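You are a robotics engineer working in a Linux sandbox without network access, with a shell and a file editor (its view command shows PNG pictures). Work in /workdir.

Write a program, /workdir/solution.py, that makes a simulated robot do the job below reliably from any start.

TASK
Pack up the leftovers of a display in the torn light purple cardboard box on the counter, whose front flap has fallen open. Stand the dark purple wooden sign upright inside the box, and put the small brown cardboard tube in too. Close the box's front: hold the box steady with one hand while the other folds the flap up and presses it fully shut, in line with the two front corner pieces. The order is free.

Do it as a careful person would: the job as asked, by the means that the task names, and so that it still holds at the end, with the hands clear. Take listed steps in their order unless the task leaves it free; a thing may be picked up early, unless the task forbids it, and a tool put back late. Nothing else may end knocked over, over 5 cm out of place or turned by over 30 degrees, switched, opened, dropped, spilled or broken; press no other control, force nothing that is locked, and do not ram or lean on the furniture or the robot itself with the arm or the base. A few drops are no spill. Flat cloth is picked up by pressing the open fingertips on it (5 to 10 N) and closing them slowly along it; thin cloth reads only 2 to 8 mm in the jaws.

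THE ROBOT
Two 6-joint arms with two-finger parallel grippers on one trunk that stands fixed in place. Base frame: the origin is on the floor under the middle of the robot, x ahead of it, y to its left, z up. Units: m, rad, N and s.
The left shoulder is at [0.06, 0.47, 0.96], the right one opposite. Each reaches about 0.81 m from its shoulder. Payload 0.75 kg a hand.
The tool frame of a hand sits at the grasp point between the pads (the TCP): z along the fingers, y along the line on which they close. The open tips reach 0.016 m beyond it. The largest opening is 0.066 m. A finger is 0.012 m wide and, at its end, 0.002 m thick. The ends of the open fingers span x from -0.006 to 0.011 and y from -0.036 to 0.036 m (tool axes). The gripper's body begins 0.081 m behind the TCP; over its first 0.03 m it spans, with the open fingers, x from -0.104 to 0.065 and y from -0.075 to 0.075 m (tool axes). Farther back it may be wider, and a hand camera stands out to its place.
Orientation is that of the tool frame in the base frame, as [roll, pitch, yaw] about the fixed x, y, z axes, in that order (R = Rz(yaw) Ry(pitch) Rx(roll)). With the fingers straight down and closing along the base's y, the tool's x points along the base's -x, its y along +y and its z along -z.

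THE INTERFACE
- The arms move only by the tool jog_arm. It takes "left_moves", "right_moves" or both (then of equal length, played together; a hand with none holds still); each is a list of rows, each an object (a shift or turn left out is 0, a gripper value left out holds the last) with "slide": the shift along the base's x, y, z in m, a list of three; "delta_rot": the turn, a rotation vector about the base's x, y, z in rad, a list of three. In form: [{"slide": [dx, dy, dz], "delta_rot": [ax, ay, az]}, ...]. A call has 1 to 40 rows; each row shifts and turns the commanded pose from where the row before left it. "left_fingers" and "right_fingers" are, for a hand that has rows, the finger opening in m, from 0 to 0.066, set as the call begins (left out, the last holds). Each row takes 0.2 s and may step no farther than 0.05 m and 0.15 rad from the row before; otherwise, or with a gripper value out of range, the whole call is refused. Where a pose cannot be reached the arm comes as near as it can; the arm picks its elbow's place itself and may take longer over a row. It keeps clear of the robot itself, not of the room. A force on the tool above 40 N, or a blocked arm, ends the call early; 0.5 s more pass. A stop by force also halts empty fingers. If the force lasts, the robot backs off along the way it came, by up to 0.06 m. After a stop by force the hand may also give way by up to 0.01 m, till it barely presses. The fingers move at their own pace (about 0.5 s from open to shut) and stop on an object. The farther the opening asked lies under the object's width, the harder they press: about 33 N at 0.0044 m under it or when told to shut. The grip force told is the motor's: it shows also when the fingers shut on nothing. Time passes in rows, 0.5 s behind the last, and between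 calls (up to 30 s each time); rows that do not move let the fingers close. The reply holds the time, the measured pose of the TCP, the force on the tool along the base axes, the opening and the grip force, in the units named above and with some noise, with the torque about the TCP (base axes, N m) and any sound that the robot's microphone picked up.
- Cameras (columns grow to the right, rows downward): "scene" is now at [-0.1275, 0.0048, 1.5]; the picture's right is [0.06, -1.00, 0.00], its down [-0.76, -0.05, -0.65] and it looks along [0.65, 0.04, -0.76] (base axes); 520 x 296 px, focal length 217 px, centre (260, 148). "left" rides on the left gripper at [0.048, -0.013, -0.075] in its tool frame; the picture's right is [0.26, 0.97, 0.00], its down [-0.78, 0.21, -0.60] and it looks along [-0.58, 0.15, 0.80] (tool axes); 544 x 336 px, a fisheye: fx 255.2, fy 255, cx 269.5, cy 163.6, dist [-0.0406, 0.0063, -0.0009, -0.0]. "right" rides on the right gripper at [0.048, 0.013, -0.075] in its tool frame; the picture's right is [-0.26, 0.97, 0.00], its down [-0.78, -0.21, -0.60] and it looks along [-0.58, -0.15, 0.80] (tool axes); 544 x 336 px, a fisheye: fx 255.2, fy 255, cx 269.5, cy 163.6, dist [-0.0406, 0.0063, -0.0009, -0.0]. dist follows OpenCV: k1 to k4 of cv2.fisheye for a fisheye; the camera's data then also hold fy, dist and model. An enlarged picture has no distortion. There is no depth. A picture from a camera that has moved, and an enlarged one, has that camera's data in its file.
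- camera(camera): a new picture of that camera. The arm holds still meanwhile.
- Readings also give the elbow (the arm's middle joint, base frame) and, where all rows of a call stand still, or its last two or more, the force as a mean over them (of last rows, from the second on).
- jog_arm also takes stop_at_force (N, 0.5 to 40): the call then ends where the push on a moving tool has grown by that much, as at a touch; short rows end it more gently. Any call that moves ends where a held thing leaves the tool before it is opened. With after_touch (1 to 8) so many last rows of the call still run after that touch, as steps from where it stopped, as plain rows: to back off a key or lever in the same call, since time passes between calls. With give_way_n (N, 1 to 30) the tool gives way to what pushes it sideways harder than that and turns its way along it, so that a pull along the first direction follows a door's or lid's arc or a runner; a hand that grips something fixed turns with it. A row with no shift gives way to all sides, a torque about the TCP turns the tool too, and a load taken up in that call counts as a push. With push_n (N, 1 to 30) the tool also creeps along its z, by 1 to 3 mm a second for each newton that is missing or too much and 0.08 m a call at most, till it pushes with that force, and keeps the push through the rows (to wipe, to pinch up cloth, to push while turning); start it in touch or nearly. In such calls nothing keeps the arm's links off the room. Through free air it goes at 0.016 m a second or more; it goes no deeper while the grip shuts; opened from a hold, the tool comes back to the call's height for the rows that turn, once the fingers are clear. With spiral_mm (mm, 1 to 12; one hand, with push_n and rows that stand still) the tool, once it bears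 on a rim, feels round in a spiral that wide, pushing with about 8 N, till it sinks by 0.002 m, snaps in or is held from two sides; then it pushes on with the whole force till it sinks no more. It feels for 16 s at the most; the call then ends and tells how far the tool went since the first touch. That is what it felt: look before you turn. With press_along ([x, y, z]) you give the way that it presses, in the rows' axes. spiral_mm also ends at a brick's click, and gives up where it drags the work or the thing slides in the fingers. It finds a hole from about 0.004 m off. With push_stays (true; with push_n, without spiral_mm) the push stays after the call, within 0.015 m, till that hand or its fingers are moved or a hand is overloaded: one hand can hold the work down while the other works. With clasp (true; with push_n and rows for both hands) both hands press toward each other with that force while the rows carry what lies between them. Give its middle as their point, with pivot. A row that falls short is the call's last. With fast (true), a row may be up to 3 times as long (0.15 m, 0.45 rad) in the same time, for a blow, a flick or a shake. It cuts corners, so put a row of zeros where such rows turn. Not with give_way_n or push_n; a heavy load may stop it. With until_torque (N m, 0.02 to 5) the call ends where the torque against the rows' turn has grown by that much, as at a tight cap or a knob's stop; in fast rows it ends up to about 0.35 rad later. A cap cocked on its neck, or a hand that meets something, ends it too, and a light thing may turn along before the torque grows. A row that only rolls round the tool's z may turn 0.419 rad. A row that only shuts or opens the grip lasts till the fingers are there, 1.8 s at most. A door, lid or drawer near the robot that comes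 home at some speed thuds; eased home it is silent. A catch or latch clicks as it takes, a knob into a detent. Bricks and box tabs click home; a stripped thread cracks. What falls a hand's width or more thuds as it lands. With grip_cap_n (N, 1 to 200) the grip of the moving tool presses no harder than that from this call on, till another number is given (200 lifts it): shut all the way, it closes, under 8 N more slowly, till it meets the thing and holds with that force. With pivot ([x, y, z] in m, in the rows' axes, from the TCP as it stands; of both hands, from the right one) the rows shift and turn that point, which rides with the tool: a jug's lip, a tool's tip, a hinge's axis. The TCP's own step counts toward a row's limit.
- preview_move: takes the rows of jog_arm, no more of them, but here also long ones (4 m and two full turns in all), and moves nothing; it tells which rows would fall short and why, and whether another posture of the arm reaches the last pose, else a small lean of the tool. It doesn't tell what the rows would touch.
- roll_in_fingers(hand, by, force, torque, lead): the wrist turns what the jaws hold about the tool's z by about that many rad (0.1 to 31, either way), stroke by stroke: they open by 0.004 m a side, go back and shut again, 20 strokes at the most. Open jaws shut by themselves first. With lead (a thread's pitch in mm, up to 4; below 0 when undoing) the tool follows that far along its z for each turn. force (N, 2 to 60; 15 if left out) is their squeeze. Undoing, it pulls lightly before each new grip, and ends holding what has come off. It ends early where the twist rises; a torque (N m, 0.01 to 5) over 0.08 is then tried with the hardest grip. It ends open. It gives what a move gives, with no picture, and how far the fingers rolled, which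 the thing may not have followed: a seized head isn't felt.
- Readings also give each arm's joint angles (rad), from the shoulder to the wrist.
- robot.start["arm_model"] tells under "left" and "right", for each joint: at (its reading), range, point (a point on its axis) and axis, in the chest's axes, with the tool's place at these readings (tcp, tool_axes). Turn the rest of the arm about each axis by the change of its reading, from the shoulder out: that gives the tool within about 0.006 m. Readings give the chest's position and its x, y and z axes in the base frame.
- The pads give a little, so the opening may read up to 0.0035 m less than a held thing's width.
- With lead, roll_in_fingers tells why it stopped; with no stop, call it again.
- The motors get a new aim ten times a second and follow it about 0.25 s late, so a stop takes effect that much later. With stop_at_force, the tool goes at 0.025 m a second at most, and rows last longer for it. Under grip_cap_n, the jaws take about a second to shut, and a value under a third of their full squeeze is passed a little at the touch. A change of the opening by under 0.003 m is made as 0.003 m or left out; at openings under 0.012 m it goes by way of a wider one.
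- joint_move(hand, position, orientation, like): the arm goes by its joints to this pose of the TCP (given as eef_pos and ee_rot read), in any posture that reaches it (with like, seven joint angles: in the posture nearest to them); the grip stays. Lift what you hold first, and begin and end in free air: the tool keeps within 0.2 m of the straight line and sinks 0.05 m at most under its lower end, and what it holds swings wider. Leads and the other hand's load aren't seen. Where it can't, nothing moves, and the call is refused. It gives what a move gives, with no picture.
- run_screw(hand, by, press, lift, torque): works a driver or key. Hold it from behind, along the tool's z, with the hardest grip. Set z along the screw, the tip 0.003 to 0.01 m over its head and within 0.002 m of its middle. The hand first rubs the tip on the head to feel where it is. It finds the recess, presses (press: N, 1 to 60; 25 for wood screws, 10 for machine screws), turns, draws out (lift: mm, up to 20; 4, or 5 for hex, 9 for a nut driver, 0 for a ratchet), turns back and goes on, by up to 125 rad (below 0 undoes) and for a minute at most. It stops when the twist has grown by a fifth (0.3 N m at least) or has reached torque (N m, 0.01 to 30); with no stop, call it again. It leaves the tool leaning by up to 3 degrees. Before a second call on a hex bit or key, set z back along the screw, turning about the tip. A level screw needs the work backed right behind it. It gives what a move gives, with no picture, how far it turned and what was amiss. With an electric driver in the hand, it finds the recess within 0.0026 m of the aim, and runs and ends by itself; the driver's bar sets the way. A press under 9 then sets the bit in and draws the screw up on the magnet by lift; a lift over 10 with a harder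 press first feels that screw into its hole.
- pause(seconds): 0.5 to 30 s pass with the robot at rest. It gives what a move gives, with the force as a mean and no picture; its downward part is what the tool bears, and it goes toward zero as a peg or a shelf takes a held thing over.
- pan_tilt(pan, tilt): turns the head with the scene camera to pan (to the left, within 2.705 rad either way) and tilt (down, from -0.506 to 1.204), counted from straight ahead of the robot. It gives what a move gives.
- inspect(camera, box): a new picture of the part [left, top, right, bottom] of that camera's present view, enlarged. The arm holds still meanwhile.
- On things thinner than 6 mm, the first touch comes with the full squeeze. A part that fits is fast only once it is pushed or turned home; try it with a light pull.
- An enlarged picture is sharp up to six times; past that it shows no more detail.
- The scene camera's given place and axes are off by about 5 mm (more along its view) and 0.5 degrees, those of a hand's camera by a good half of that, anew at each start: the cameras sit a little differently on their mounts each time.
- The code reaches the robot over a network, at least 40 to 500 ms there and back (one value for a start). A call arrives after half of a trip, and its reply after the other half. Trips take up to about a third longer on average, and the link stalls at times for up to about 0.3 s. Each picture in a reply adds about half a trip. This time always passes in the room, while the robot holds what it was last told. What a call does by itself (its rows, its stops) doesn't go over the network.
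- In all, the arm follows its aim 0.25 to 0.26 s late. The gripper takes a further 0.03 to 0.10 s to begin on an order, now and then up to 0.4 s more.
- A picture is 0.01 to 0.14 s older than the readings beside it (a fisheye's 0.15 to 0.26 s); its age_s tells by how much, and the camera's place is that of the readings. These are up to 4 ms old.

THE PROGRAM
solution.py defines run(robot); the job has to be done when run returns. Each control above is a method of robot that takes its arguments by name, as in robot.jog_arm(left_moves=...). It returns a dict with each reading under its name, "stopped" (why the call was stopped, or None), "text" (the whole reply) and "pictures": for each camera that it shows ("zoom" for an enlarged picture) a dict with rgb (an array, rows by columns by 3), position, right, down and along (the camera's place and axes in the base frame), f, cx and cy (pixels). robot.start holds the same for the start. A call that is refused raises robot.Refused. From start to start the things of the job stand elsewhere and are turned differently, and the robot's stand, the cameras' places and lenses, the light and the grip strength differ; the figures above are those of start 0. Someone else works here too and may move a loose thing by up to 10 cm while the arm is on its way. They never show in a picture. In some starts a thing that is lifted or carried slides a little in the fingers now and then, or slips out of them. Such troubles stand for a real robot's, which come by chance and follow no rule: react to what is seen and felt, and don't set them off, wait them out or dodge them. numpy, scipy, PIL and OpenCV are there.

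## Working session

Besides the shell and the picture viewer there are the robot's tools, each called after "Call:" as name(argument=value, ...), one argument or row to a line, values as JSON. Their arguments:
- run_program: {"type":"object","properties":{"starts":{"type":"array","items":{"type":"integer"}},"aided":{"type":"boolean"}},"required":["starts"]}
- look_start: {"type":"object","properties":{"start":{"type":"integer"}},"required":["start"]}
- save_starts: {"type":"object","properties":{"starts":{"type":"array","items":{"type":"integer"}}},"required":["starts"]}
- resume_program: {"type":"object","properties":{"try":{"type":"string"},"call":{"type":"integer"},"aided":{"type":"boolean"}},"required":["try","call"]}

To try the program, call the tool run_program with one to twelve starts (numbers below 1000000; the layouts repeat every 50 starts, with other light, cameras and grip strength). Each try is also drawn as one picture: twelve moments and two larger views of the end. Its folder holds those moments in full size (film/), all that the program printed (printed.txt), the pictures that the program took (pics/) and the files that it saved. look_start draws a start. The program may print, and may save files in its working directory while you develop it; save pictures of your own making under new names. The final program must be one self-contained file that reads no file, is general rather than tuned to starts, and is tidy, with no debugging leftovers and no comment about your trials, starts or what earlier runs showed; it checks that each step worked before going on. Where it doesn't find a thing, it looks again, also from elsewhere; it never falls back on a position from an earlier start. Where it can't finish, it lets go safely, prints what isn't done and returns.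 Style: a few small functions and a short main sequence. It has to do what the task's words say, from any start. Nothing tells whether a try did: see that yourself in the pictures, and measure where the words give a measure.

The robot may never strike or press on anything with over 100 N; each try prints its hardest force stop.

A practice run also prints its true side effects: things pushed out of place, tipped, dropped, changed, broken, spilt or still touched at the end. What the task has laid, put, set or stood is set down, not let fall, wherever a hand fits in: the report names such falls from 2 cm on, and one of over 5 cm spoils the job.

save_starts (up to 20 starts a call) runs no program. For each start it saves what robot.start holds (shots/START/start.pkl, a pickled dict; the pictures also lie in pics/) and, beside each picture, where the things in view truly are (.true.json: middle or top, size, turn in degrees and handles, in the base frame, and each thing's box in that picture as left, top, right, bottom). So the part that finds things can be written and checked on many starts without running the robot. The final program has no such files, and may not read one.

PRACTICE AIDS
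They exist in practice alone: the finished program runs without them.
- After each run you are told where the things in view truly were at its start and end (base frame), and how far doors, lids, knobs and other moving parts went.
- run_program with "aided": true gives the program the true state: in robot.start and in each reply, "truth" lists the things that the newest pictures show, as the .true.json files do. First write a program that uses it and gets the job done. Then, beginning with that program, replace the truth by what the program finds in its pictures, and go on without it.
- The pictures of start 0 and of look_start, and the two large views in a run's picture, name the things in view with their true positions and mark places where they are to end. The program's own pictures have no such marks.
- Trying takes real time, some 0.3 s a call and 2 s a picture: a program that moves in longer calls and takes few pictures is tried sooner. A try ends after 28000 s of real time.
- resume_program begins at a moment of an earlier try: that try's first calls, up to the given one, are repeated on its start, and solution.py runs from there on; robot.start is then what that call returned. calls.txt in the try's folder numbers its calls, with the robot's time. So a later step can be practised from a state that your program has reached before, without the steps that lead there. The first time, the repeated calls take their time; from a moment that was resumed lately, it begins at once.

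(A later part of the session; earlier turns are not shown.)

Call:
run_program(
  starts=[0],
  aided=true,
)

```text
start 0: the program ran to its end; ended at 4 s after 6 calls; force stops 0; side effects: none; picture: runs/004_start0/film.png
truly, at the start (base frame, m): desk sign middle [0.253, 0.204, 0.93], turned 178.0 degrees; torn display box top [0.423, -0.078, 0.864], turned -102.0 degrees; spent label core middle [0.293, -0.289, 0.887], turned -118.0 degrees; torn display box middle [0.421, -0.078, 0.945], turned -102.0 degrees; torn box flap middle [0.317, -0.065, 0.869], turned to 0.3 degrees (shut 88.0, open 0.0); cash box key middle [0.522, -0.38, 0.946], turned to 0.0 degrees (shut 0.0, open 90.0); price checker switch middle [0.506, 0.438, 0.899], turned to 12.0 degrees (shut -12.0, open 12.0); void key middle [0.506, 0.36, 0.898], slid to -0.0 (shut 0.0, open 0.003); cash box lid middle [0.587, -0.38, 0.95], turned to -0.0 degrees (shut 0.0, open 105.0); clear key middle [0.506, 0.3, 0.898], slid to -0.0 (shut 0.0, open 0.003); mint swirl lid middle [0.55, 0.565, 0.883], turned -90.0 degrees; cash box middle [0.59, -0.38, 0.897], turned -90.0 degrees; lemon swirl lid middle [0.55, 0.64, 0.883], turned -90.0 degrees; lemon lip balm tester middle [0.55, 0.64, 0.866], turned -90.0 degrees
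truly, at the end (base frame, m): desk sign middle [0.253, 0.204, 0.93], turned 178.0 degrees; torn display box top [0.423, -0.078, 0.864], turned -102.0 degrees; spent label core middle [0.293, -0.289, 0.887], turned -118.0 degrees; torn display box middle [0.421, -0.078, 0.945], turned -102.0 degrees; torn box flap middle [0.317, -0.065, 0.869], turned to 0.3 degrees (shut 88.0, open 0.0); price checker switch middle [0.506, 0.438, 0.899], turned to 12.0 degrees (shut -12.0, open 12.0); void key middle [0.506, 0.36, 0.898], slid to -0.0 (shut 0.0, open 0.003); clear key middle [0.506, 0.3, 0.898], slid to -0.0 (shut 0.0, open 0.003); cash box key middle [0.522, -0.38, 0.946], turned to 0.0 degrees (shut 0.0, open 90.0); mint swirl lid middle [0.55, 0.565, 0.883], turned -90.0 degrees; lemon swirl lid middle [0.55, 0.64, 0.883], turned -90.0 degrees; lemon lip balm tester middle [0.55, 0.64, 0.866], turned -90.0 degrees; cash box lid middle [0.587, -0.38, 0.95], turned to -0.0 degrees (shut 0.0, open 105.0)
truly, parts that move: torn box flap turns from 88 (shut) to 0 (open) degrees: 0.3 at the start, 0.3 to 0.3 on the way, 0.3 at the end; cash box key turns from 0 (shut) to 90 (open) degrees: 0 at the start, 0 to 0 on the way, 0 at the end; price checker switch turns from -12 (shut) to 12 (open) degrees: 12 at the start, 12 to 12 on the way, 12 at the end; void key slides from 0 (shut) to 3 (open) mm: -0 at the start, -0 to -0 on the way, -0 at the end; cash box lid turns from 0 (shut) to 105 (open) degrees: -0 at the start, -0 to -0 on the way, -0 at the end; clear key slides from 0 (shut) to 3 (open) mm: -0 at the start, -0 to -0 on the way, -0 at the end
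 0.771]
right_elbow: [0.0192, -0.5102, 1.26]
right joints allow a turn about the tool's z of: [2.269, -3.84]
chest position: [-0.0002, -0.0, 0.9601]
chest axes: [[1.0, 0.0, 0.0], [0.0, 1.0, 0.0], [0.0, 0.0, 1.0]]
head pan, tilt: [0.061, 0.866] dict_keys([])
0.88 times; it has an f, cx and cy of its own
[{'name': 'desk sign', 'centre': [0.253, 0.204, 0.93], 'size': [0.088, 0.036, 0.14], 'yaw': 178.0, 'tilt': 0, 'foot_top_z': [0.86, 1.0]}, {'name': 'torn display box', 'top': [0.423, -0.078, 0.864], 'size': [0.226, 0.13], 'yaw': -102.0}, {'name': 'spent label core', 'centre': [0.293, -0.289, 0.887], 'size': [0.025, 0.026, 0.054], 'yaw': -118.0, 'tilt': 0, 'foot_top_z': [0.86, 0.914]}, {'name': 'torn display box', 'centre': [0.421, -0.078, 0.945], 'size': [0.258, 0.158, 0.168], 'yaw': -102.0, 'tilt': 1, 'foot_top_z': [0.86, 1.03]}, {'name': 'torn box flap', 'centre': [0.317, -0.065, 0.869], 'handles': [[0.291, -0.057, 0.868]], 'moves': 'turns', 'axis': [0.16, 0.99, 0.0], 'pivot': [0.36, 0.008, 0.862], 'now': 0.3, 'shut_open': [88.0, 0.0]}, {'name': 'price checker switch', 'centre': [0.506, 0.438, 0.899], 'handles': [[0.506, 0.427, 0.901], [0.506, 0.447, 0.905]], 'moves': 'turns', 'axis': [1.0, 0.0, 0.0], 'pivot': [0.506, 0.438, 0.897], 'now': 12.0, 'shut_open': [-12.0, 12.0]}, {'name': 'void key', 'centre': [0.506, 0.36, 0.898], 'handles': [[0.506, 0.36, 0.902]], 'moves': 'slides', 'axis': [0.0, 0.0, -1.0], 'now': -0.0, 'shut_open': [0.0, 0.003]}, {'name': 'clear key', 'centre': [0.506, 0.3, 0.898], 'handles': [[0.506, 0.3, 0.902]], 'moves': 'slides', 'axis': [0.0, 0.0, -1.0], 'now': -0.0, 'shut_open': [0.0, 0.003]}, {'name': 'cash box key', 'centre': [0.522, -0.38, 0.946], 'handles': [[0.524, -0.38, 0.973]], 'moves': 'turns', 'axis': [0.0, 0.0, 1.0], 'pivot': [0.524, -0.38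, 0.954], 'now': 0.0, 'shut_open': [0.0, 90.0]}, {'name': 'mint swirl lid', 'centre': [0.55, 0.565, 0.883], 'size': [0.032, 0.032, 0.027], 'yaw': -90.0, 'tilt': 0, 'foot_top_z': [0.869, 0.896]}, {'name': 'lemon swirl lid', 'centre': [0.55, 0.64, 0.883], 'size': [0.032, 0.032, 0.027], 'yaw': -90.0, 'tilt': 0, 'foot_top_z': [0.869, 0.896]}, {'name': 'lemon lip balm tester', 'centre': [0.55, 0.64, 0.866], 'size': [0.032, 0.032, 0.013], 'yaw': -90.0, 'tilt': 0, 'foot_top_z': [0.86, 0.873]}, {'name': 'cash box lid', 'centre': [0.587, -0.38, 0.95], 'handles': [[0.49, -0.38, 0.949]], 'moves': 'turns', 'axis': [0.0, 1.0, 0.0], 'pivot': [0.681, -0.38, 0.935], 'now': -0.0, 'shut_open': [0.0, 105.0]}]
```

```bash
cd /workdir && ls -R runs/004_start0 | head -50; cut -c1-600 runs/004_start0/printed.txt | head -40; cat runs/004_start0/calls.txt
```

```text
runs/004_start0:
calls.txt
film
film.png
pics
printed.txt
solution.py

runs/004_start0/film:
00_0s.png
01_0s.png
02_0s.png
03_0s.png
04_0s.png
05_0s.png
06_4s.png
07_4s.png
08_4s.png
09_4s.png
10_4s.png
11_4s.png

runs/004_start0/pics:
000_left.json
000_left.png
000_right.json
000_right.png
000_scene.json
000_scene.png
001_zoom.json
001_zoom.png
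002_zoom.json
002_zoom.png
003_zoom.json
003_zoom.png
004_zoom.json
004_zoom.png
006_zoom.json
006_zoom.png
2.96 times; it has an f, cx and cy of its own
{'position': array([-0.1275,  0.0048,  1.5   ]), 'right': array([ 0.0605, -0.9982,  0.    ]), 'down': array([-0.76  , -0.0461, -0.6483]), 'along': array([ 0.6471,  0.0392, -0.7614]), 'f': 641.1, 'cx': 82.4, 'cy': 186.5, 'age_s': 0.121, 'rgb': (296, 520, 3)}
{'position': array([-0.1275,  0.0048,  1.5   ]), 'right': array([ 0.0605, -0.9982,  0.    ]), 'down': array([-0.76  , -0.0461, -0.6483]), 'along': array([ 0.6471,  0.0392, -0.7614]), 'f': 1282.2, 'cx': 52.8, 'cy': 77.0, 'age_s': 0.105, 'rgb': (296, 520, 3)}
{'position': array([-0.1275,  0.0048,  1.5   ]), 'right': array([ 0.0605, -0.9982,  0.    ]), 'down': array([-0.76  , -0.0461, -0.6483]), 'along': array([ 0.6471,  0.0392, -0.7614]), 'f': 1068.5, 'cx': 516.5, 'cy': 64.1, 'age_s': 0.112, 'rgb': (296, 520, 3)}
{'position': array([ 0.2523, -0.4581,  1.2334]), 'right': array([ 0.2531,  0.9675, -0.004 ]), 'down': array([ 0.7808, -0.2018,  0.5912]), 'along': array([ 0.5711, -0.1527, -0.8065]), 'f': 294.4, 'cx': -87.6, 'cy': 631.2, 'age_s': 0.202, 'rgb': (544, 544, 3)}
time: 3.3
left_eef_pos: [0.3001, 0.4704, 1.1575]
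left_ee_rot: [3.141, -0.009, 3.14]
left_ft_force: [0.1, 0.9, -1.1]
left_torque: [-0.05, -0.34, -0.01]
left_grip_width: 0.0659
left_grip_force: 0.2
left_joint angles: [-0.002, -0.337, 0.0, 1.587, 0.0, 1.901, -0.005]
left_elbow: [0.0169, 0.47, 1.2628]
right_eef_pos: [0.2196, -0.3134, 1.1564]
right_ee_rot: [-3.131, -0.012, -3.14]
right_ft_force: [-6.5, -7.4, -10.0]
right_torque: [-0.18, 0.3, 0.06]
right_grip_width: 0.0659
right_grip_force: 0.0
right_joint angles: [0.775, -0.384, 0.0, 1.63, 0.002, 1.913, 0.771]
right_elbow: [0.0192, -0.5102, 1.26]
right joints allow a turn about the tool's z of: [2.269, -3.84]
chest position: [-0.0002, -0.0, 0.9601]
chest axes: [[1.0, 0.0, 0.0], [0.0, 1.0, 0.0], [0.0, 0.0, 1.0]]
head pan, tilt: [0.061, 0.866] dict_keys([])
0.88 times; it has an f, cx and cy of its own
[{'name': 'desk sign', 'centre': [0.253, 0.204, 0.93], 'size': [0.088, 0.036, 0.14], 'yaw': 178.0, 'tilt': 0, 'foot_top_z': [0.86, 1.0]}, {'name': 'torn display box', 'top': [0.423, -0.078, 0.864], 'size': [0.226, 0.13], 'yaw': -102.0}, {'name': 'spent label core', 'centre': [0.293, -0.289, 0.887], 'size': [0.025, 0.026, 0.054], 'yaw': -118.0, 'tilt': 0, 'foot_top_z': [0.86, 0.914]}, {'name': 'torn display box', 'centre': [0.421, -0.078, 0.945], 'size': [0.258, 0.158, 0.168], 'yaw': -102.0, 'tilt': 1, 'foot_top_z': [0.86, 1.03]}, {'name': 'torn box flap', 'centre': [0.317, -0.065, 0.869], 'han
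1 0.1 s inspect
2 0.4 s inspect
3 0.7 s inspect
4 0.9 s inspect
5 3.3 s jog_arm
6 3.5 s inspect
```

```bash
cd /workdir && mkdir -p tools && cat > tools/mont.py <<'E'
import sys,cv2,numpy as np
def mont(ims,cols,scale=1.0,out='/tmp/m.png'):
    ims=[cv2.resize(i,None,fx=scale,fy=scale,interpolation=cv2.INTER_CUBIC if scale>1 else cv2.INTER_AREA) for i in ims]
    h=max(i.shape[0] for i in ims); w=max(i.shape[1] for i in ims)
    rows=(len(ims)+cols-1)//cols
    o=np.zeros((h*rows,w*cols,3),np.uint8)
    for k,i in enumerate(ims): o[k//cols*h:k//cols*h+i.shape[0],k%cols*w:k%cols*w+i.shape[1]]=i
    cv2.imwrite(out,o)
if __name__=='__main__':
    mont([cv2.imread(f) for f in sys.argv[3:]],int(sys.argv[1]),float(sys.argv[2]))
E
python3 tools/mont.py 2 1.5 runs/004_start0/pics/00[1234]_zoom.png
```

```text
(no output)
```

View /tmp/m.png

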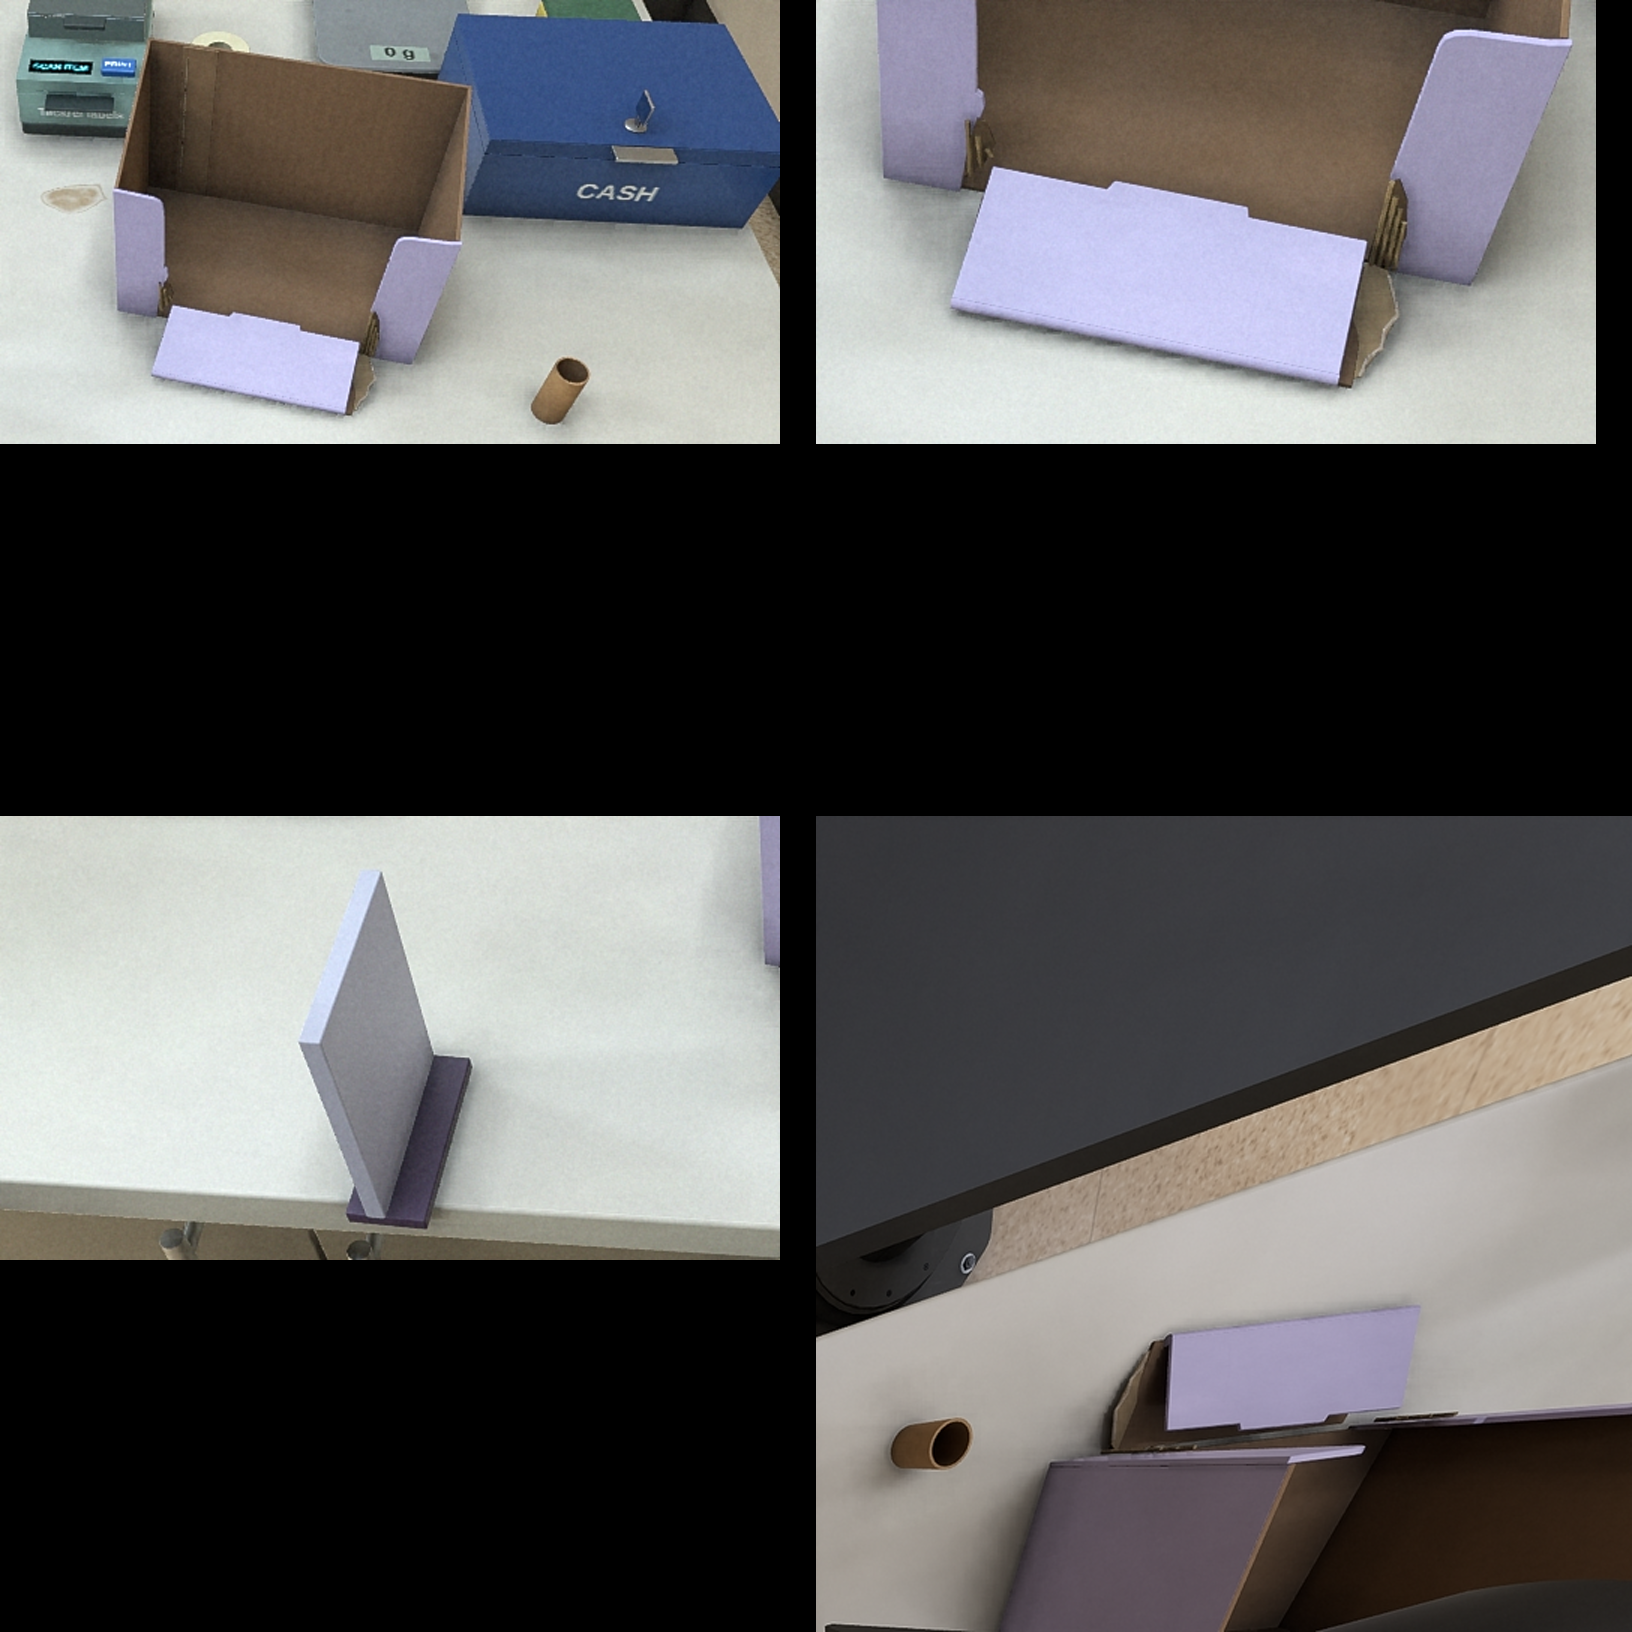

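View /workdir/runs/004_start0/film.png

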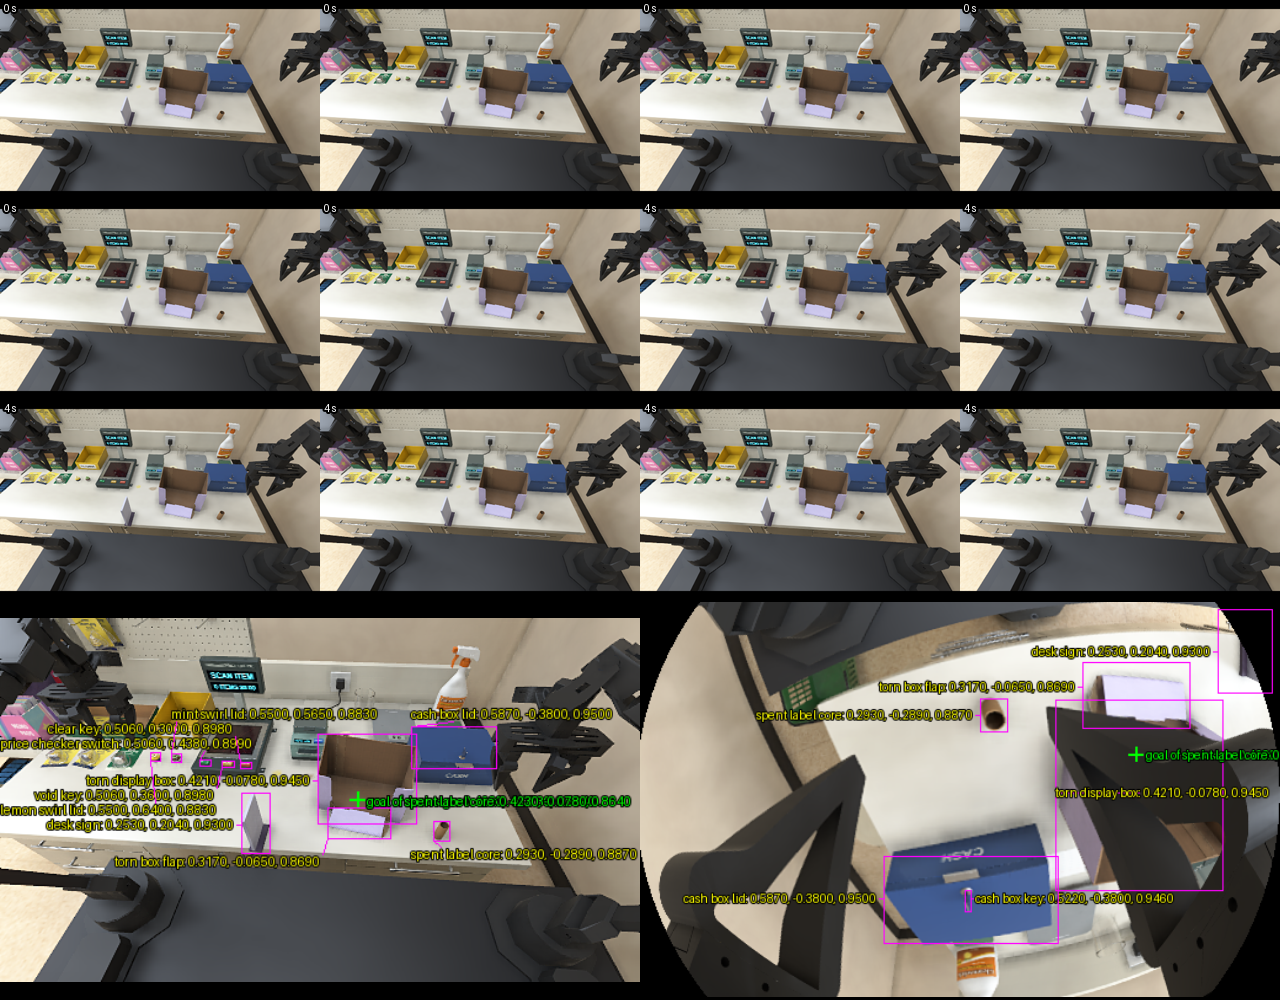

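```bash
cd /workdir && cat > tools/kin.py <<'E'
import numpy as np, pickle
from scipy.spatial.transform import Rotation as Rot
from scipy.optimize import least_squares
D=pickle.load(open('/workdir/shots/0/start.pkl','rb'))
CH=np.array(D['chest position'])
def fk(hand,q,full=False):
    m=D['arm_model'][hand]
    R=np.eye(3);t=np.zeros(3);pts=[];axs=[]
    for a0,p,ax,a in zip(m['at'],m['point'],m['axis'],q):
        p=np.array(p);ax=np.array(ax)
        pts.append(R@p+t+CH);axs.append(R@ax)
        r=Rot.from_rotvec(ax*(a-a0)).as_matrix()
        t=t+R@(p-r@p);R=R@r
    P=R@np.array(m['tcp'])+t+CH
    Q=R@np.array(m['tool_axes']).T
    return (P,Q,np.array(pts),np.array(axs)) if full else (P,Q)
def ik(hand,P,Q,q0=None):
    m=D['arm_model'][hand]
    idx=[0,1,3,4,5,6]
    rg=np.array(m['range'])[idx]
    if q0 is None:
        q0=np.array(m['at']); s=1 if hand=='left' else -1
        az=np.arctan2(P[1]-s*0.47,P[0]-0.06); q0[0]=-s*az
    def f(x):
        q=np.zeros(7);q[idx]=x
        p,R=fk(hand,q)
        return np.r_[p-P,0.3*Rot.from_matrix(R@Q.T).as_rotvec()]
    best=None
    for d in (0,-1.5,1.5):
        x0=np.array(q0)[idx].copy(); x0[5]=np.clip(x0[5]+d,-3,3)
        s=least_squares(f,np.clip(x0,rg[:,0]+1e-3,rg[:,1]-1e-3),bounds=(rg[:,0],rg[:,1]))
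        if best is None or s.cost<best.cost: best=s
        if s.cost<1e-9:break
    q=np.zeros(7);q[idx]=best.x
    return q,np.sqrt(2*best.cost)
E
cat > solution.py <<'E'
import numpy as np, pickle
from scipy.spatial.transform import Rotation as Rot
DOWN=np.diag([-1.,1,-1])
def rv(*a): return Rot.from_rotvec(a).as_matrix()
class Arm:
    def __init__(s,robot,hand):
        s.robot,s.hand=robot,hand
        s.p=np.array(robot.start[hand+'_eef_pos']); s.R=Rot.from_euler('xyz',robot.start[hand+'_ee_rot']).as_matrix()
    def go(s,p,R=None,fingers=None,step=0.03,**kw):
        R=s.R if R is None else R
        d=np.array(p)-s.p; w=Rot.from_matrix(R@s.R.T).as_rotvec()
        n=int(max(1,np.ceil(np.linalg.norm(d)/step),np.ceil(np.linalg.norm(w)/0.12)))
        a={s.hand+'_moves':[{'slide':(d/n).tolist(),'delta_rot':(w/n).tolist()}]*n+[{}]*2}
        if fingers is not None: a[s.hand+'_fingers']=fingers
        r=s.robot.jog_arm(**a,**kw); s.p=np.array(p,float); s.R=R
        h=s.hand
        print(h,np.round(p,4),r[h+'_eef_pos'],np.round(Rot.from_matrix(Rot.from_euler('xyz',r[h+'_ee_rot']).as_matrix()@R.T).as_rotvec(),3),r[h+'_ft_force'],r[h+'_joint angles'],r['stopped'])
        return r
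def run(robot):
    R=Arm(robot,'right'); L=Arm(robot,'left')
    robot.pan_tilt(pan=-0.2,tilt=0.85)
    R.go([0.33,-0.22,1.15],rv(0,0,np.pi/2)@DOWN)
    robot.camera(camera='scene')
    robot.inspect(camera='scene',box=[220,0,440,150])
    R.go([0.33,-0.22,0.92],rv(0,0,np.pi/2)@DOWN)
    robot.camera(camera='right')
    robot.inspect(camera='right',box=[180,80,380,260])
    robot.inspect(camera='scene',box=[220,50,420,200])
    R.go([0.33,-0.19,0.89],rv(0.9,0,0)@rv(0,0,np.pi/2)@DOWN)
    robot.camera(camera='right')
    robot.inspect(camera='right',box=[180,0,380,180])
    robot.inspect(camera='scene',box=[220,50,420,200])
    R.go([0.33,-0.22,1.0],rv(0,0,np.pi/2)@DOWN,fingers=0)
    robot.camera(camera='right')
E
```

```text
(no output)
```

Call:
run_program(
  starts=[33],
)

```text
start 33: the program ran to its end; ended at 13 s after 14 calls; force stops 0; side effects: none; picture: runs/005_start33/film.png
truly, at the start (base frame, m): desk sign middle [0.269, 0.12, 0.93], turned 20.0 degrees; torn display box top [0.431, -0.05, 0.864], turned -90.0 degrees; spent label core middle [0.396, -0.377, 0.887], turned 143.0 degrees; torn display box middle [0.429, -0.05, 0.945], turned -90.0 degrees; torn box flap middle [0.325, -0.058, 0.869], turned to 0.3 degrees (shut 88.0, open 0.0); cash box key middle [0.522, -0.38, 0.946], turned to 0.0 degrees (shut 0.0, open 90.0); price checker switch middle [0.506, 0.438, 0.899], turned to 12.0 degrees (shut -12.0, open 12.0); void key middle [0.506, 0.36, 0.898], slid to -0.0 (shut 0.0, open 0.003); cash box lid middle [0.587, -0.38, 0.95], turned to -0.0 degrees (shut 0.0, open 105.0); clear key middle [0.506, 0.3, 0.898], slid to -0.0 (shut 0.0, open 0.003); mint swirl lid middle [0.55, 0.565, 0.883], turned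 -90.0 degrees; mint lip balm tester middle [0.55, 0.565, 0.866], turned -90.0 degrees; cash box middle [0.59, -0.38, 0.897], turned -90.0 degrees; lemon swirl lid middle [0.55, 0.64, 0.883], turned -90.0 degrees; lemon lip balm tester middle [0.55, 0.64, 0.866], turned -90.0 degrees
truly, at the end (base frame, m): desk sign middle [0.269, 0.12, 0.93], turned 20.0 degrees; torn display box top [0.432, -0.048, 0.864], turned -91.0 degrees; spent label core middle [0.396, -0.377, 0.887], turned 143.0 degrees; torn display box middle [0.429, -0.049, 0.945], turned -91.0 degrees; torn box flap middle [0.325, -0.055, 0.869], turned to 0.3 degrees (shut 88.0, open 0.0); cash box key middle [0.522, -0.38, 0.946], turned to 0.0 degrees (shut 0.0, open 90.0); cash box lid middle [0.587, -0.38, 0.95], turned to -0.0 degrees (shut 0.0, open 105.0); cash box middle [0.59, -0.38, 0.897], turned -90.0 degrees; stock card middle [0.62, -0.18, 0.86], turned -90.0 degrees; price checker switch middle [0.506, 0.438, 0.899], turned to 12.0 degrees (shut -12.0, open 12.0); top supply chest drawer middle [0.544, -0.27, 0.744], slid to 0.0 (shut 0.0, open 0.615); void key middle [0.506, 0.36, 0.898], slid to -0.0 (shut 0.0, open 0.003); clear key middle [0.506, 0.3, 0.898], slid to -0.0 (shut 0.0, open 0.003); mint swirl lid middle [0.55, 0.565, 0.883], turned -90.0 degrees; mint lip balm tester middle [0.55, 0.565, 0.866], turned -90.0 degrees; label roll middle [0.66, -0.03, 0.887], turned -90.0 degrees
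truly, parts that move: torn box flap turns from 88 (shut) to 0 (open) degrees: 0.3 at the start, 0.3 to 0.3 on the way, 0.3 at the end; cash box key turns from 0 (shut) to 90 (open) degrees: 0 at the start, 0 to 0 on the way, 0 at the end; price checker switch turns from -12 (shut) to 12 (open) degrees: 12 at the start, 12 to 12 on the way, 12 at the end; void key slides from 0 (shut) to 3 (open) mm: -0 at the start, -0 to -0 on the way, -0 at the end; cash box lid turns from 0 (shut) to 105 (open) degrees: -0 at the start, -0 to -0 on the way, -0 at the end; clear key slides from 0 (shut) to 3 (open) mm: -0 at the start, -0 to -0 on the way, -0 at the end; top supply chest drawer slides from 0 (shut) to 615 (open) mm: 0 at the start, 0 to 0 on the way, 0 at the end; second supply chest drawer slides from 0 (shut) to 615 (open) mm: 0 at the start, 0 to 0 on the way, 0 at the end
right [ 0.33 -0.22  1.15] [0.3292, -0.2214, 1.1493] [ 0.005  0.007 -0.01 ] [-10.4, -10.6, -13.2] [0.742, 0.075, 0.0, 1.175, 0.009, 1.894, -0.817] None
right [ 0.33 -0.22  0.92] [0.3291, -0.2214, 0.9237] [ 0.009  0.004 -0.009] [0.5, 0.3, 7.2] [0.742, 0.117, 0.0, 1.892, 0.009, 1.129, -0.826] None
right [ 0.33 -0.19  0.89] [0.3287, -0.1893, 0.8921] [ 0.006 -0.005  0.   ] [-0.5, 2.1, 6.8] [0.431, 0.154, 0.0, 2.3, 1.384, 0.812, -2.236] None
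right [ 0.33 -0.22  1.  ] [0.3273, -0.222, 0.9991] [ 0.009  0.004 -0.   ] [-10.2, -10.2, -6.1] [0.744, 0.035, 0.0, 1.735, 0.009, 1.368, -0.831] None
```

```bash
cd /workdir && ls runs/005_start33/pics/*.png | tail -n +4; python3 tools/mont.py 3 1.0 $(ls runs/005_start33/pics/*.png | tail -n +4)
```

```text
runs/005_start33/pics/003_scene.png
runs/005_start33/pics/004_zoom.png
runs/005_start33/pics/006_right.png
runs/005_start33/pics/007_zoom.png
runs/005_start33/pics/008_zoom.png
runs/005_start33/pics/011_right.png
runs/005_start33/pics/012_zoom.png
runs/005_start33/pics/013_zoom.png
runs/005_start33/pics/015_right.png
```

View /tmp/m.png

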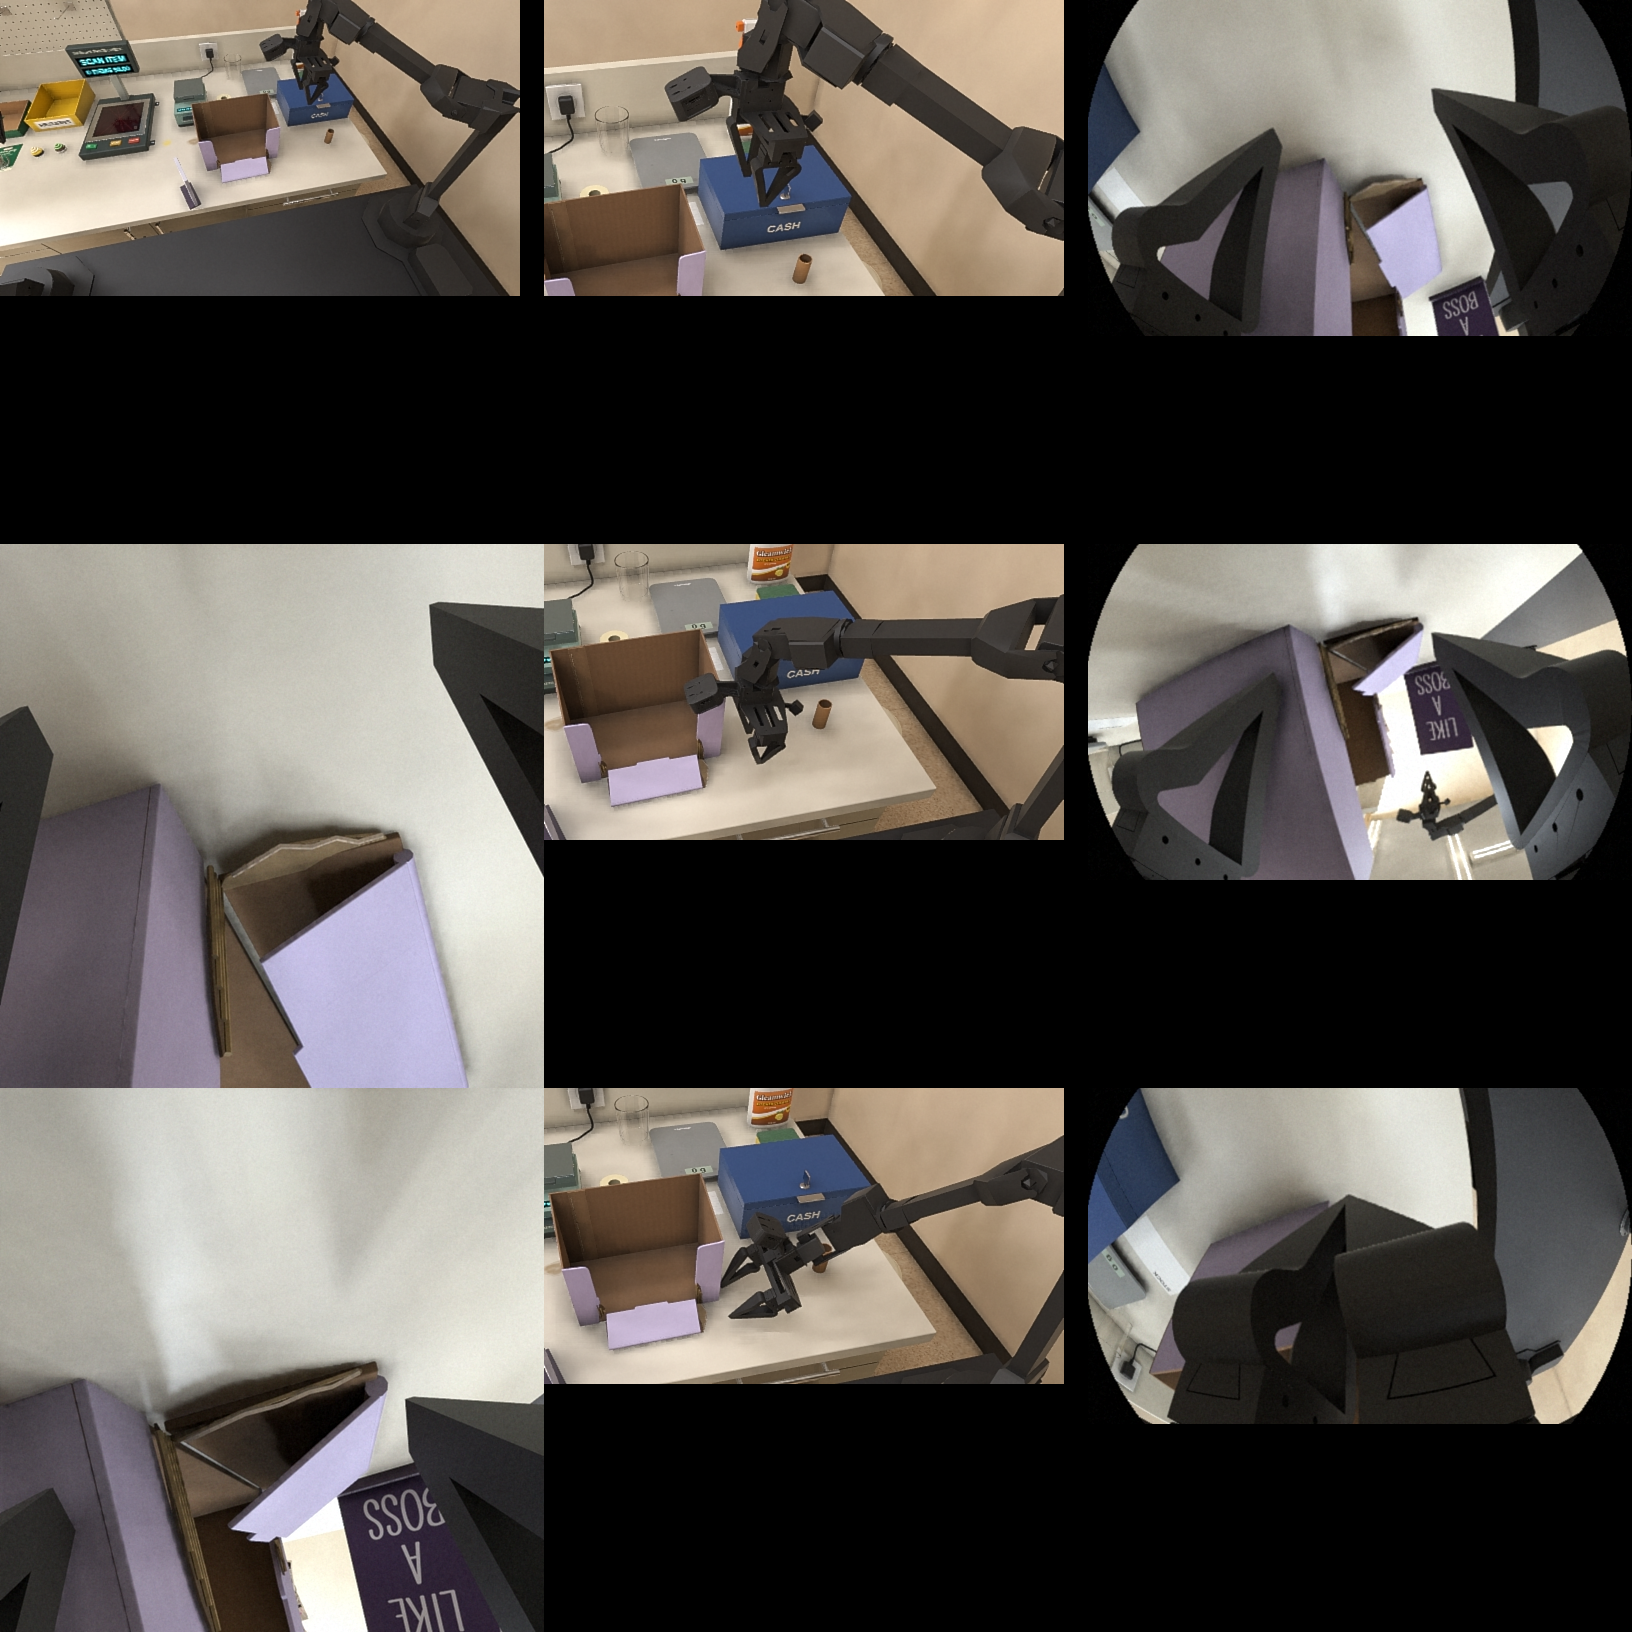

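```bash
cd /workdir && sed -n '1,/^def run/p' solution.py | head -n -1 > tools/base.py && cat >> tools/base.py <<'E'
def project(p,X):
    d=np.asarray(X,float)-p['position']; z=d@p['along']
    return np.stack([p['cx']+p['f']*(d@p['right'])/z,p['cy']+p['f']*(d@p['down'])/z],-1)
def zoom(robot,cam,X,half):
    u,v=project(cam,X); r=cam['f']*half/((np.array(X)-cam['position'])@cam['along'])
    b=[max(0,u-r*520/296),max(0,v-r),min(520,u+r*520/296),min(296,v+r)]
    return robot.inspect(camera='scene',box=[int(round(x)) for x in b])
def T(r,name,key='centre'):
    for t in r['truth']:
        if t['name']==name and key in t: return t
E
cat tools/base.py > solution.py; cat >> solution.py <<'E'
def run(robot):
    R=Arm(robot,'right'); L=Arm(robot,'left')
    R.go([0.3,-0.47,1.2],DOWN)
    r=robot.pan_tilt(pan=0.0,tilt=0.9)
    r=robot.camera(camera='scene'); cam=r['pictures']['scene']
    out={'scene':cam,'truth':r['truth']}
    out['over']=zoom(robot,cam,[0.38,-0.03,0.9],0.29)['pictures']['zoom']
    for k,n,h in (('box','torn display box',0.15),('sign','desk sign',0.10),('tube','spent label core',0.09)):
        t=T(r,n) or T(robot.start,n)
        if t is None: print('missing',n); continue
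        c=np.array(t['centre'])
        if k=='box': c-=[0.01,0,0.02]
        out[k]=zoom(robot,cam,c,h)['pictures']['zoom']
    pickle.dump(out,open('data.pkl','wb'))
E
```

```text
(no output)
```

Call:
run_program(
  starts=[13,38,4],
  aided=true,
)

```text
start 13: the program ran to its end; ended at 5 s after 7 calls; force stops 0; side effects: none; picture: runs/006_start13/film.png
truly, at the start (base frame, m): desk sign middle [0.467, 0.183, 0.93], turned 153.0 degrees; torn display box top [0.417, -0.093, 0.864], turned -108.0 degrees; spent label core middle [0.248, -0.349, 0.887], turned -78.0 degrees; torn display box middle [0.415, -0.093, 0.945], turned -108.0 degrees; torn box flap middle [0.313, -0.069, 0.869], turned to 0.3 degrees (shut 88.0, open 0.0); price checker switch middle [0.506, 0.388, 0.899], turned to 12.0 degrees (shut -12.0, open 12.0); void key middle [0.506, 0.31, 0.898], slid to -0.0 (shut 0.0, open 0.003); mint swirl lid middle [0.55, 0.515, 0.883], turned -90.0 degrees; mint lip balm tester middle [0.55, 0.515, 0.866], turned -90.0 degrees; lemon swirl lid middle [0.55, 0.59, 0.883], turned -90.0 degrees; lemon lip balm tester middle [0.55, 0.59, 0.866], turned -90.0 degrees; cash box key middle [0.522, -0.43, 0.946], turned to 0.0 degrees (shut 0.0, open 90.0); mint lip balm middle [0.55, 0.705, 0.877], turned -85.0 degrees
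truly, at the end (base frame, m): desk sign middle [0.467, 0.183, 0.93], turned 153.0 degrees; torn display box top [0.417, -0.093, 0.864], turned -108.0 degrees; spent label core middle [0.248, -0.349, 0.887], turned -78.0 degrees; torn display box middle [0.415, -0.093, 0.945], turned -108.0 degrees; torn box flap middle [0.313, -0.069, 0.869], turned to 0.3 degrees (shut 88.0, open 0.0); price checker switch middle [0.506, 0.388, 0.899], turned to 12.0 degrees (shut -12.0, open 12.0); mint swirl lid middle [0.55, 0.515, 0.883], turned -90.0 degrees; cash box lid middle [0.587, -0.43, 0.95], turned to -0.0 degrees (shut 0.0, open 105.0); mint lip balm tester middle [0.55, 0.515, 0.866], turned -90.0 degrees; lemon swirl lid middle [0.55, 0.59, 0.883], turned -90.0 degrees; lemon lip balm tester middle [0.55, 0.59, 0.866], turned -90.0 degrees; cash box middle [0.59, -0.43, 0.897], turned -90.0 degrees; mint lip balm middle [0.55, 0.705, 0.877], turned -85.0 degrees
truly, parts that move: torn box flap turns from 88 (shut) to 0 (open) degrees: 0.3 at the start, 0.3 to 0.3 on the way, 0.3 at the end; price checker switch turns from -12 (shut) to 12 (open) degrees: 12 at the start, 12 to 12 on the way, 12 at the end; void key slides from 0 (shut) to 3 (open) mm: -0 at the start, -0 to -0 on the way, -0 at the end; cash box key turns from 0 (shut) to 90 (open) degrees: 0 at the start, 0 to 0 on the way, 0 at the end; cash box lid turns from 0 (shut) to 105 (open) degrees: -0 at the start, -0 to -0 on the way, -0 at the end; clear key slides from 0 (shut) to 3 (open) mm: -0 at the start, -0 to -0 on the way, -0 at the end
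right [ 0.3  -0.47  1.2 ] [0.3029, -0.4733, 1.2009] [ 0.009  0.021 -0.002] [11.2, 0.4, 11.7] [-0.021, -0.264, 0.0, 1.365, 0.01, 2.061, -0.014] None

start 38: the program ran to its end; ended at 7 s after 7 calls; force stops 0; side effects: none; picture: runs/006_start38/film.png
truly, at the start (base frame, m): desk sign middle [0.47, 0.122, 0.93], turned -179.0 degrees; torn display box top [0.481, -0.05, 0.864], turned -90.0 degrees; spent label core middle [0.507, -0.244, 0.887], turned -143.0 degrees; torn display box middle [0.479, -0.05, 0.945], turned -90.0 degrees; torn box flap middle [0.375, -0.058, 0.869], turned to 0.3 degrees (shut 88.0, open 0.0); cash box key middle [0.572, -0.38, 0.946], turned to 0.0 degrees (shut 0.0, open 90.0); price checker switch middle [0.556, 0.438, 0.899], turned to 12.0 degrees (shut -12.0, open 12.0); void key middle [0.556, 0.36, 0.898], slid to -0.0 (shut 0.0, open 0.003); clear key middle [0.556, 0.3, 0.898], slid to -0.0 (shut 0.0, open 0.003); cash box lid middle [0.637, -0.38, 0.95], turned to -0.0 degrees (shut 0.0, open 105.0); mint swirl lid middle [0.6, 0.565, 0.883], turned -90.0 degrees; lemon swirl lid middle [0.6, 0.64, 0.883], turned -90.0 degrees; cash box middle [0.64, -0.38, 0.897], turned -90.0 degrees
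truly, at the end (base frame, m): desk sign middle [0.47, 0.122, 0.93], turned -179.0 degrees; torn display box top [0.481, -0.05, 0.864], turned -90.0 degrees; spent label core middle [0.507, -0.244, 0.887], turned -143.0 degrees; torn display box middle [0.479, -0.05, 0.945], turned -90.0 degrees; torn box flap middle [0.375, -0.058, 0.869], turned to 0.3 degrees (shut 88.0, open 0.0); price checker switch middle [0.556, 0.438, 0.899], turned to 12.0 degrees (shut -12.0, open 12.0); void key middle [0.556, 0.36, 0.898], slid to -0.0 (shut 0.0, open 0.003); cash box key middle [0.572, -0.38, 0.946], turned to 0.0 degrees (shut 0.0, open 90.0); mint swirl lid middle [0.6, 0.565, 0.883], turned -90.0 degrees; cash box lid middle [0.637, -0.38, 0.95], turned to -0.0 degrees (shut 0.0, open 105.0); lemon swirl lid middle [0.6, 0.64, 0.883], turned -90.0 degrees
truly, parts that move: torn box flap turns from 88 (shut) to 0 (open) degrees: 0.3 at the start, 0.3 to 0.3 on the way, 0.3 at the end; cash box key turns from 0 (shut) to 90 (open) degrees: 0 at the start, 0 to 0 on the way, 0 at the end; price checker switch turns from -12 (shut) to 12 (open) degrees: 12 at the start, 12 to 12 on the way, 12 at the end; void key slides from 0 (shut) to 3 (open) mm: -0 at the start, -0 to -0 on the way, -0 at the end; clear key slides from 0 (shut) to 3 (open) mm: -0 at the start, -0 to -0 on the way, -0 at the end; cash box lid turns from 0 (shut) to 105 (open) degrees: -0 at the start, -0 to -0 on the way, -0 at the end
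right [ 0.3  -0.47  1.2 ] [0.2995, -0.4705, 1.1991] [-0.     0.002 -0.004] [-10.2, 1.6, -15.4] [-0.002, -0.288, 0.0, 1.395, 0.0, 2.037, 0.0] None

start 4: the program ran to its end; ended at 5 s after 7 calls; force stops 0; side effects: none; picture: runs/006_start4/film.png
truly, at the start (base frame, m): desk sign middle [0.284, 0.018, 0.93], turned -15.0 degrees; torn display box top [0.431, -0.1, 0.864], turned -90.0 degrees; spent label core middle [0.404, -0.262, 0.887], turned -120.0 degrees; torn display box middle [0.429, -0.1, 0.945], turned -90.0 degrees; torn box flap middle [0.325, -0.108, 0.869], turned to 0.3 degrees (shut 88.0, open 0.0); price checker switch middle [0.506, 0.387, 0.899], turned to 12.0 degrees (shut -12.0, open 12.0); void key middle [0.506, 0.31, 0.898], slid to -0.0 (shut 0.0, open 0.003); mint swirl lid middle [0.55, 0.515, 0.883], turned -90.0 degrees; mint lip balm tester middle [0.55, 0.515, 0.866], turned -90.0 degrees; lemon swirl lid middle [0.55, 0.59, 0.883], turned -90.0 degrees; clear key middle [0.506, 0.25, 0.898], slid to -0.0 (shut 0.0, open 0.003); lemon lip balm tester middle [0.55, 0.59, 0.866], turned -90.0 degrees; mint lip balm middle [0.55, 0.705, 0.877], turned -85.0 degrees
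truly, at the end (base frame, m): desk sign middle [0.284, 0.018, 0.93], turned -15.0 degrees; torn display box top [0.431, -0.1, 0.864], turned -90.0 degrees; spent label core middle [0.404, -0.262, 0.887], turned -120.0 degrees; torn display box middle [0.429, -0.1, 0.945], turned -90.0 degrees; torn box flap middle [0.325, -0.108, 0.869], turned to 0.3 degrees (shut 88.0, open 0.0); price checker switch middle [0.506, 0.387, 0.899], turned to 12.0 degrees (shut -12.0, open 12.0); void key middle [0.506, 0.31, 0.898], slid to -0.0 (shut 0.0, open 0.003); mint swirl lid middle [0.55, 0.515, 0.883], turned -90.0 degrees; cash box lid middle [0.587, -0.43, 0.95], turned to -0.0 degrees (shut 0.0, open 105.0); mint lip balm tester middle [0.55, 0.515, 0.866], turned -90.0 degrees; lemon swirl lid middle [0.55, 0.59, 0.883], turned -90.0 degrees; clear key middle [0.506, 0.25, 0.898], slid to -0.0 (shut 0.0, open 0.003); lemon lip balm tester middle [0.55, 0.59, 0.866], turned -90.0 degrees; cash box middle [0.59, -0.43, 0.897], turned -90.0 degrees; mint lip balm middle [0.55, 0.705, 0.877], turned -85.0 degrees
truly, parts that move: torn box flap turns from 88 (shut) to 0 (open) degrees: 0.3 at the start, 0.3 to 0.3 on the way, 0.3 at the end; price checker switch turns from -12 (shut) to 12 (open) degrees: 12 at the start, 12 to 12 on the way, 12 at the end; void key slides from 0 (shut) to 3 (open) mm: -0 at the start, -0 to -0 on the way, -0 at the end; clear key slides from 0 (shut) to 3 (open) mm: -0 at the start, -0 to -0 on the way, -0 at the end; cash box lid turns from 0 (shut) to 105 (open) degrees: -0 at the start, -0 to -0 on the way, -0 at the end; cash box key turns from 0 (shut) to 90 (open) degrees: 0 at the start, 0 to 0 on the way, 0 at the end
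right [ 0.3  -0.47  1.2 ] [0.3022, -0.4723, 1.2007] [ 0.014  0.012 -0.002] [10.4, 1.0, 9.9] [-0.019, -0.271, 0.0, 1.374, 0.016, 2.053, -0.012] None
```

```bash
cd /workdir && ls runs/006_start4 && python3 - <<'E'
import pickle,sys
sys.path.insert(0,'tools')
from mont import mont
ims=[]
for k in ('over','box','sign','tube'):
  for s in (13,38,4):
    d=pickle.load(open(f'runs/006_start{s}/data.pkl','rb'))
    ims.append(d[k]['rgb'][...,::-1])
mont(ims,3)
print([t for t in d['truth'] if 'flap' in t['name']])
E
```

```text
calls.txt
data.pkl
film
film.png
pics
printed.txt
solution.py
[{'name': 'torn box flap', 'centre': [0.325, -0.108, 0.869], 'handles': [[0.297, -0.106, 0.868]], 'moves': 'turns', 'axis': [-0.04, 1.0, 0.0], 'pivot': [0.352, -0.029, 0.862], 'now': 0.3, 'shut_open': [88.0, 0.0]}]
```

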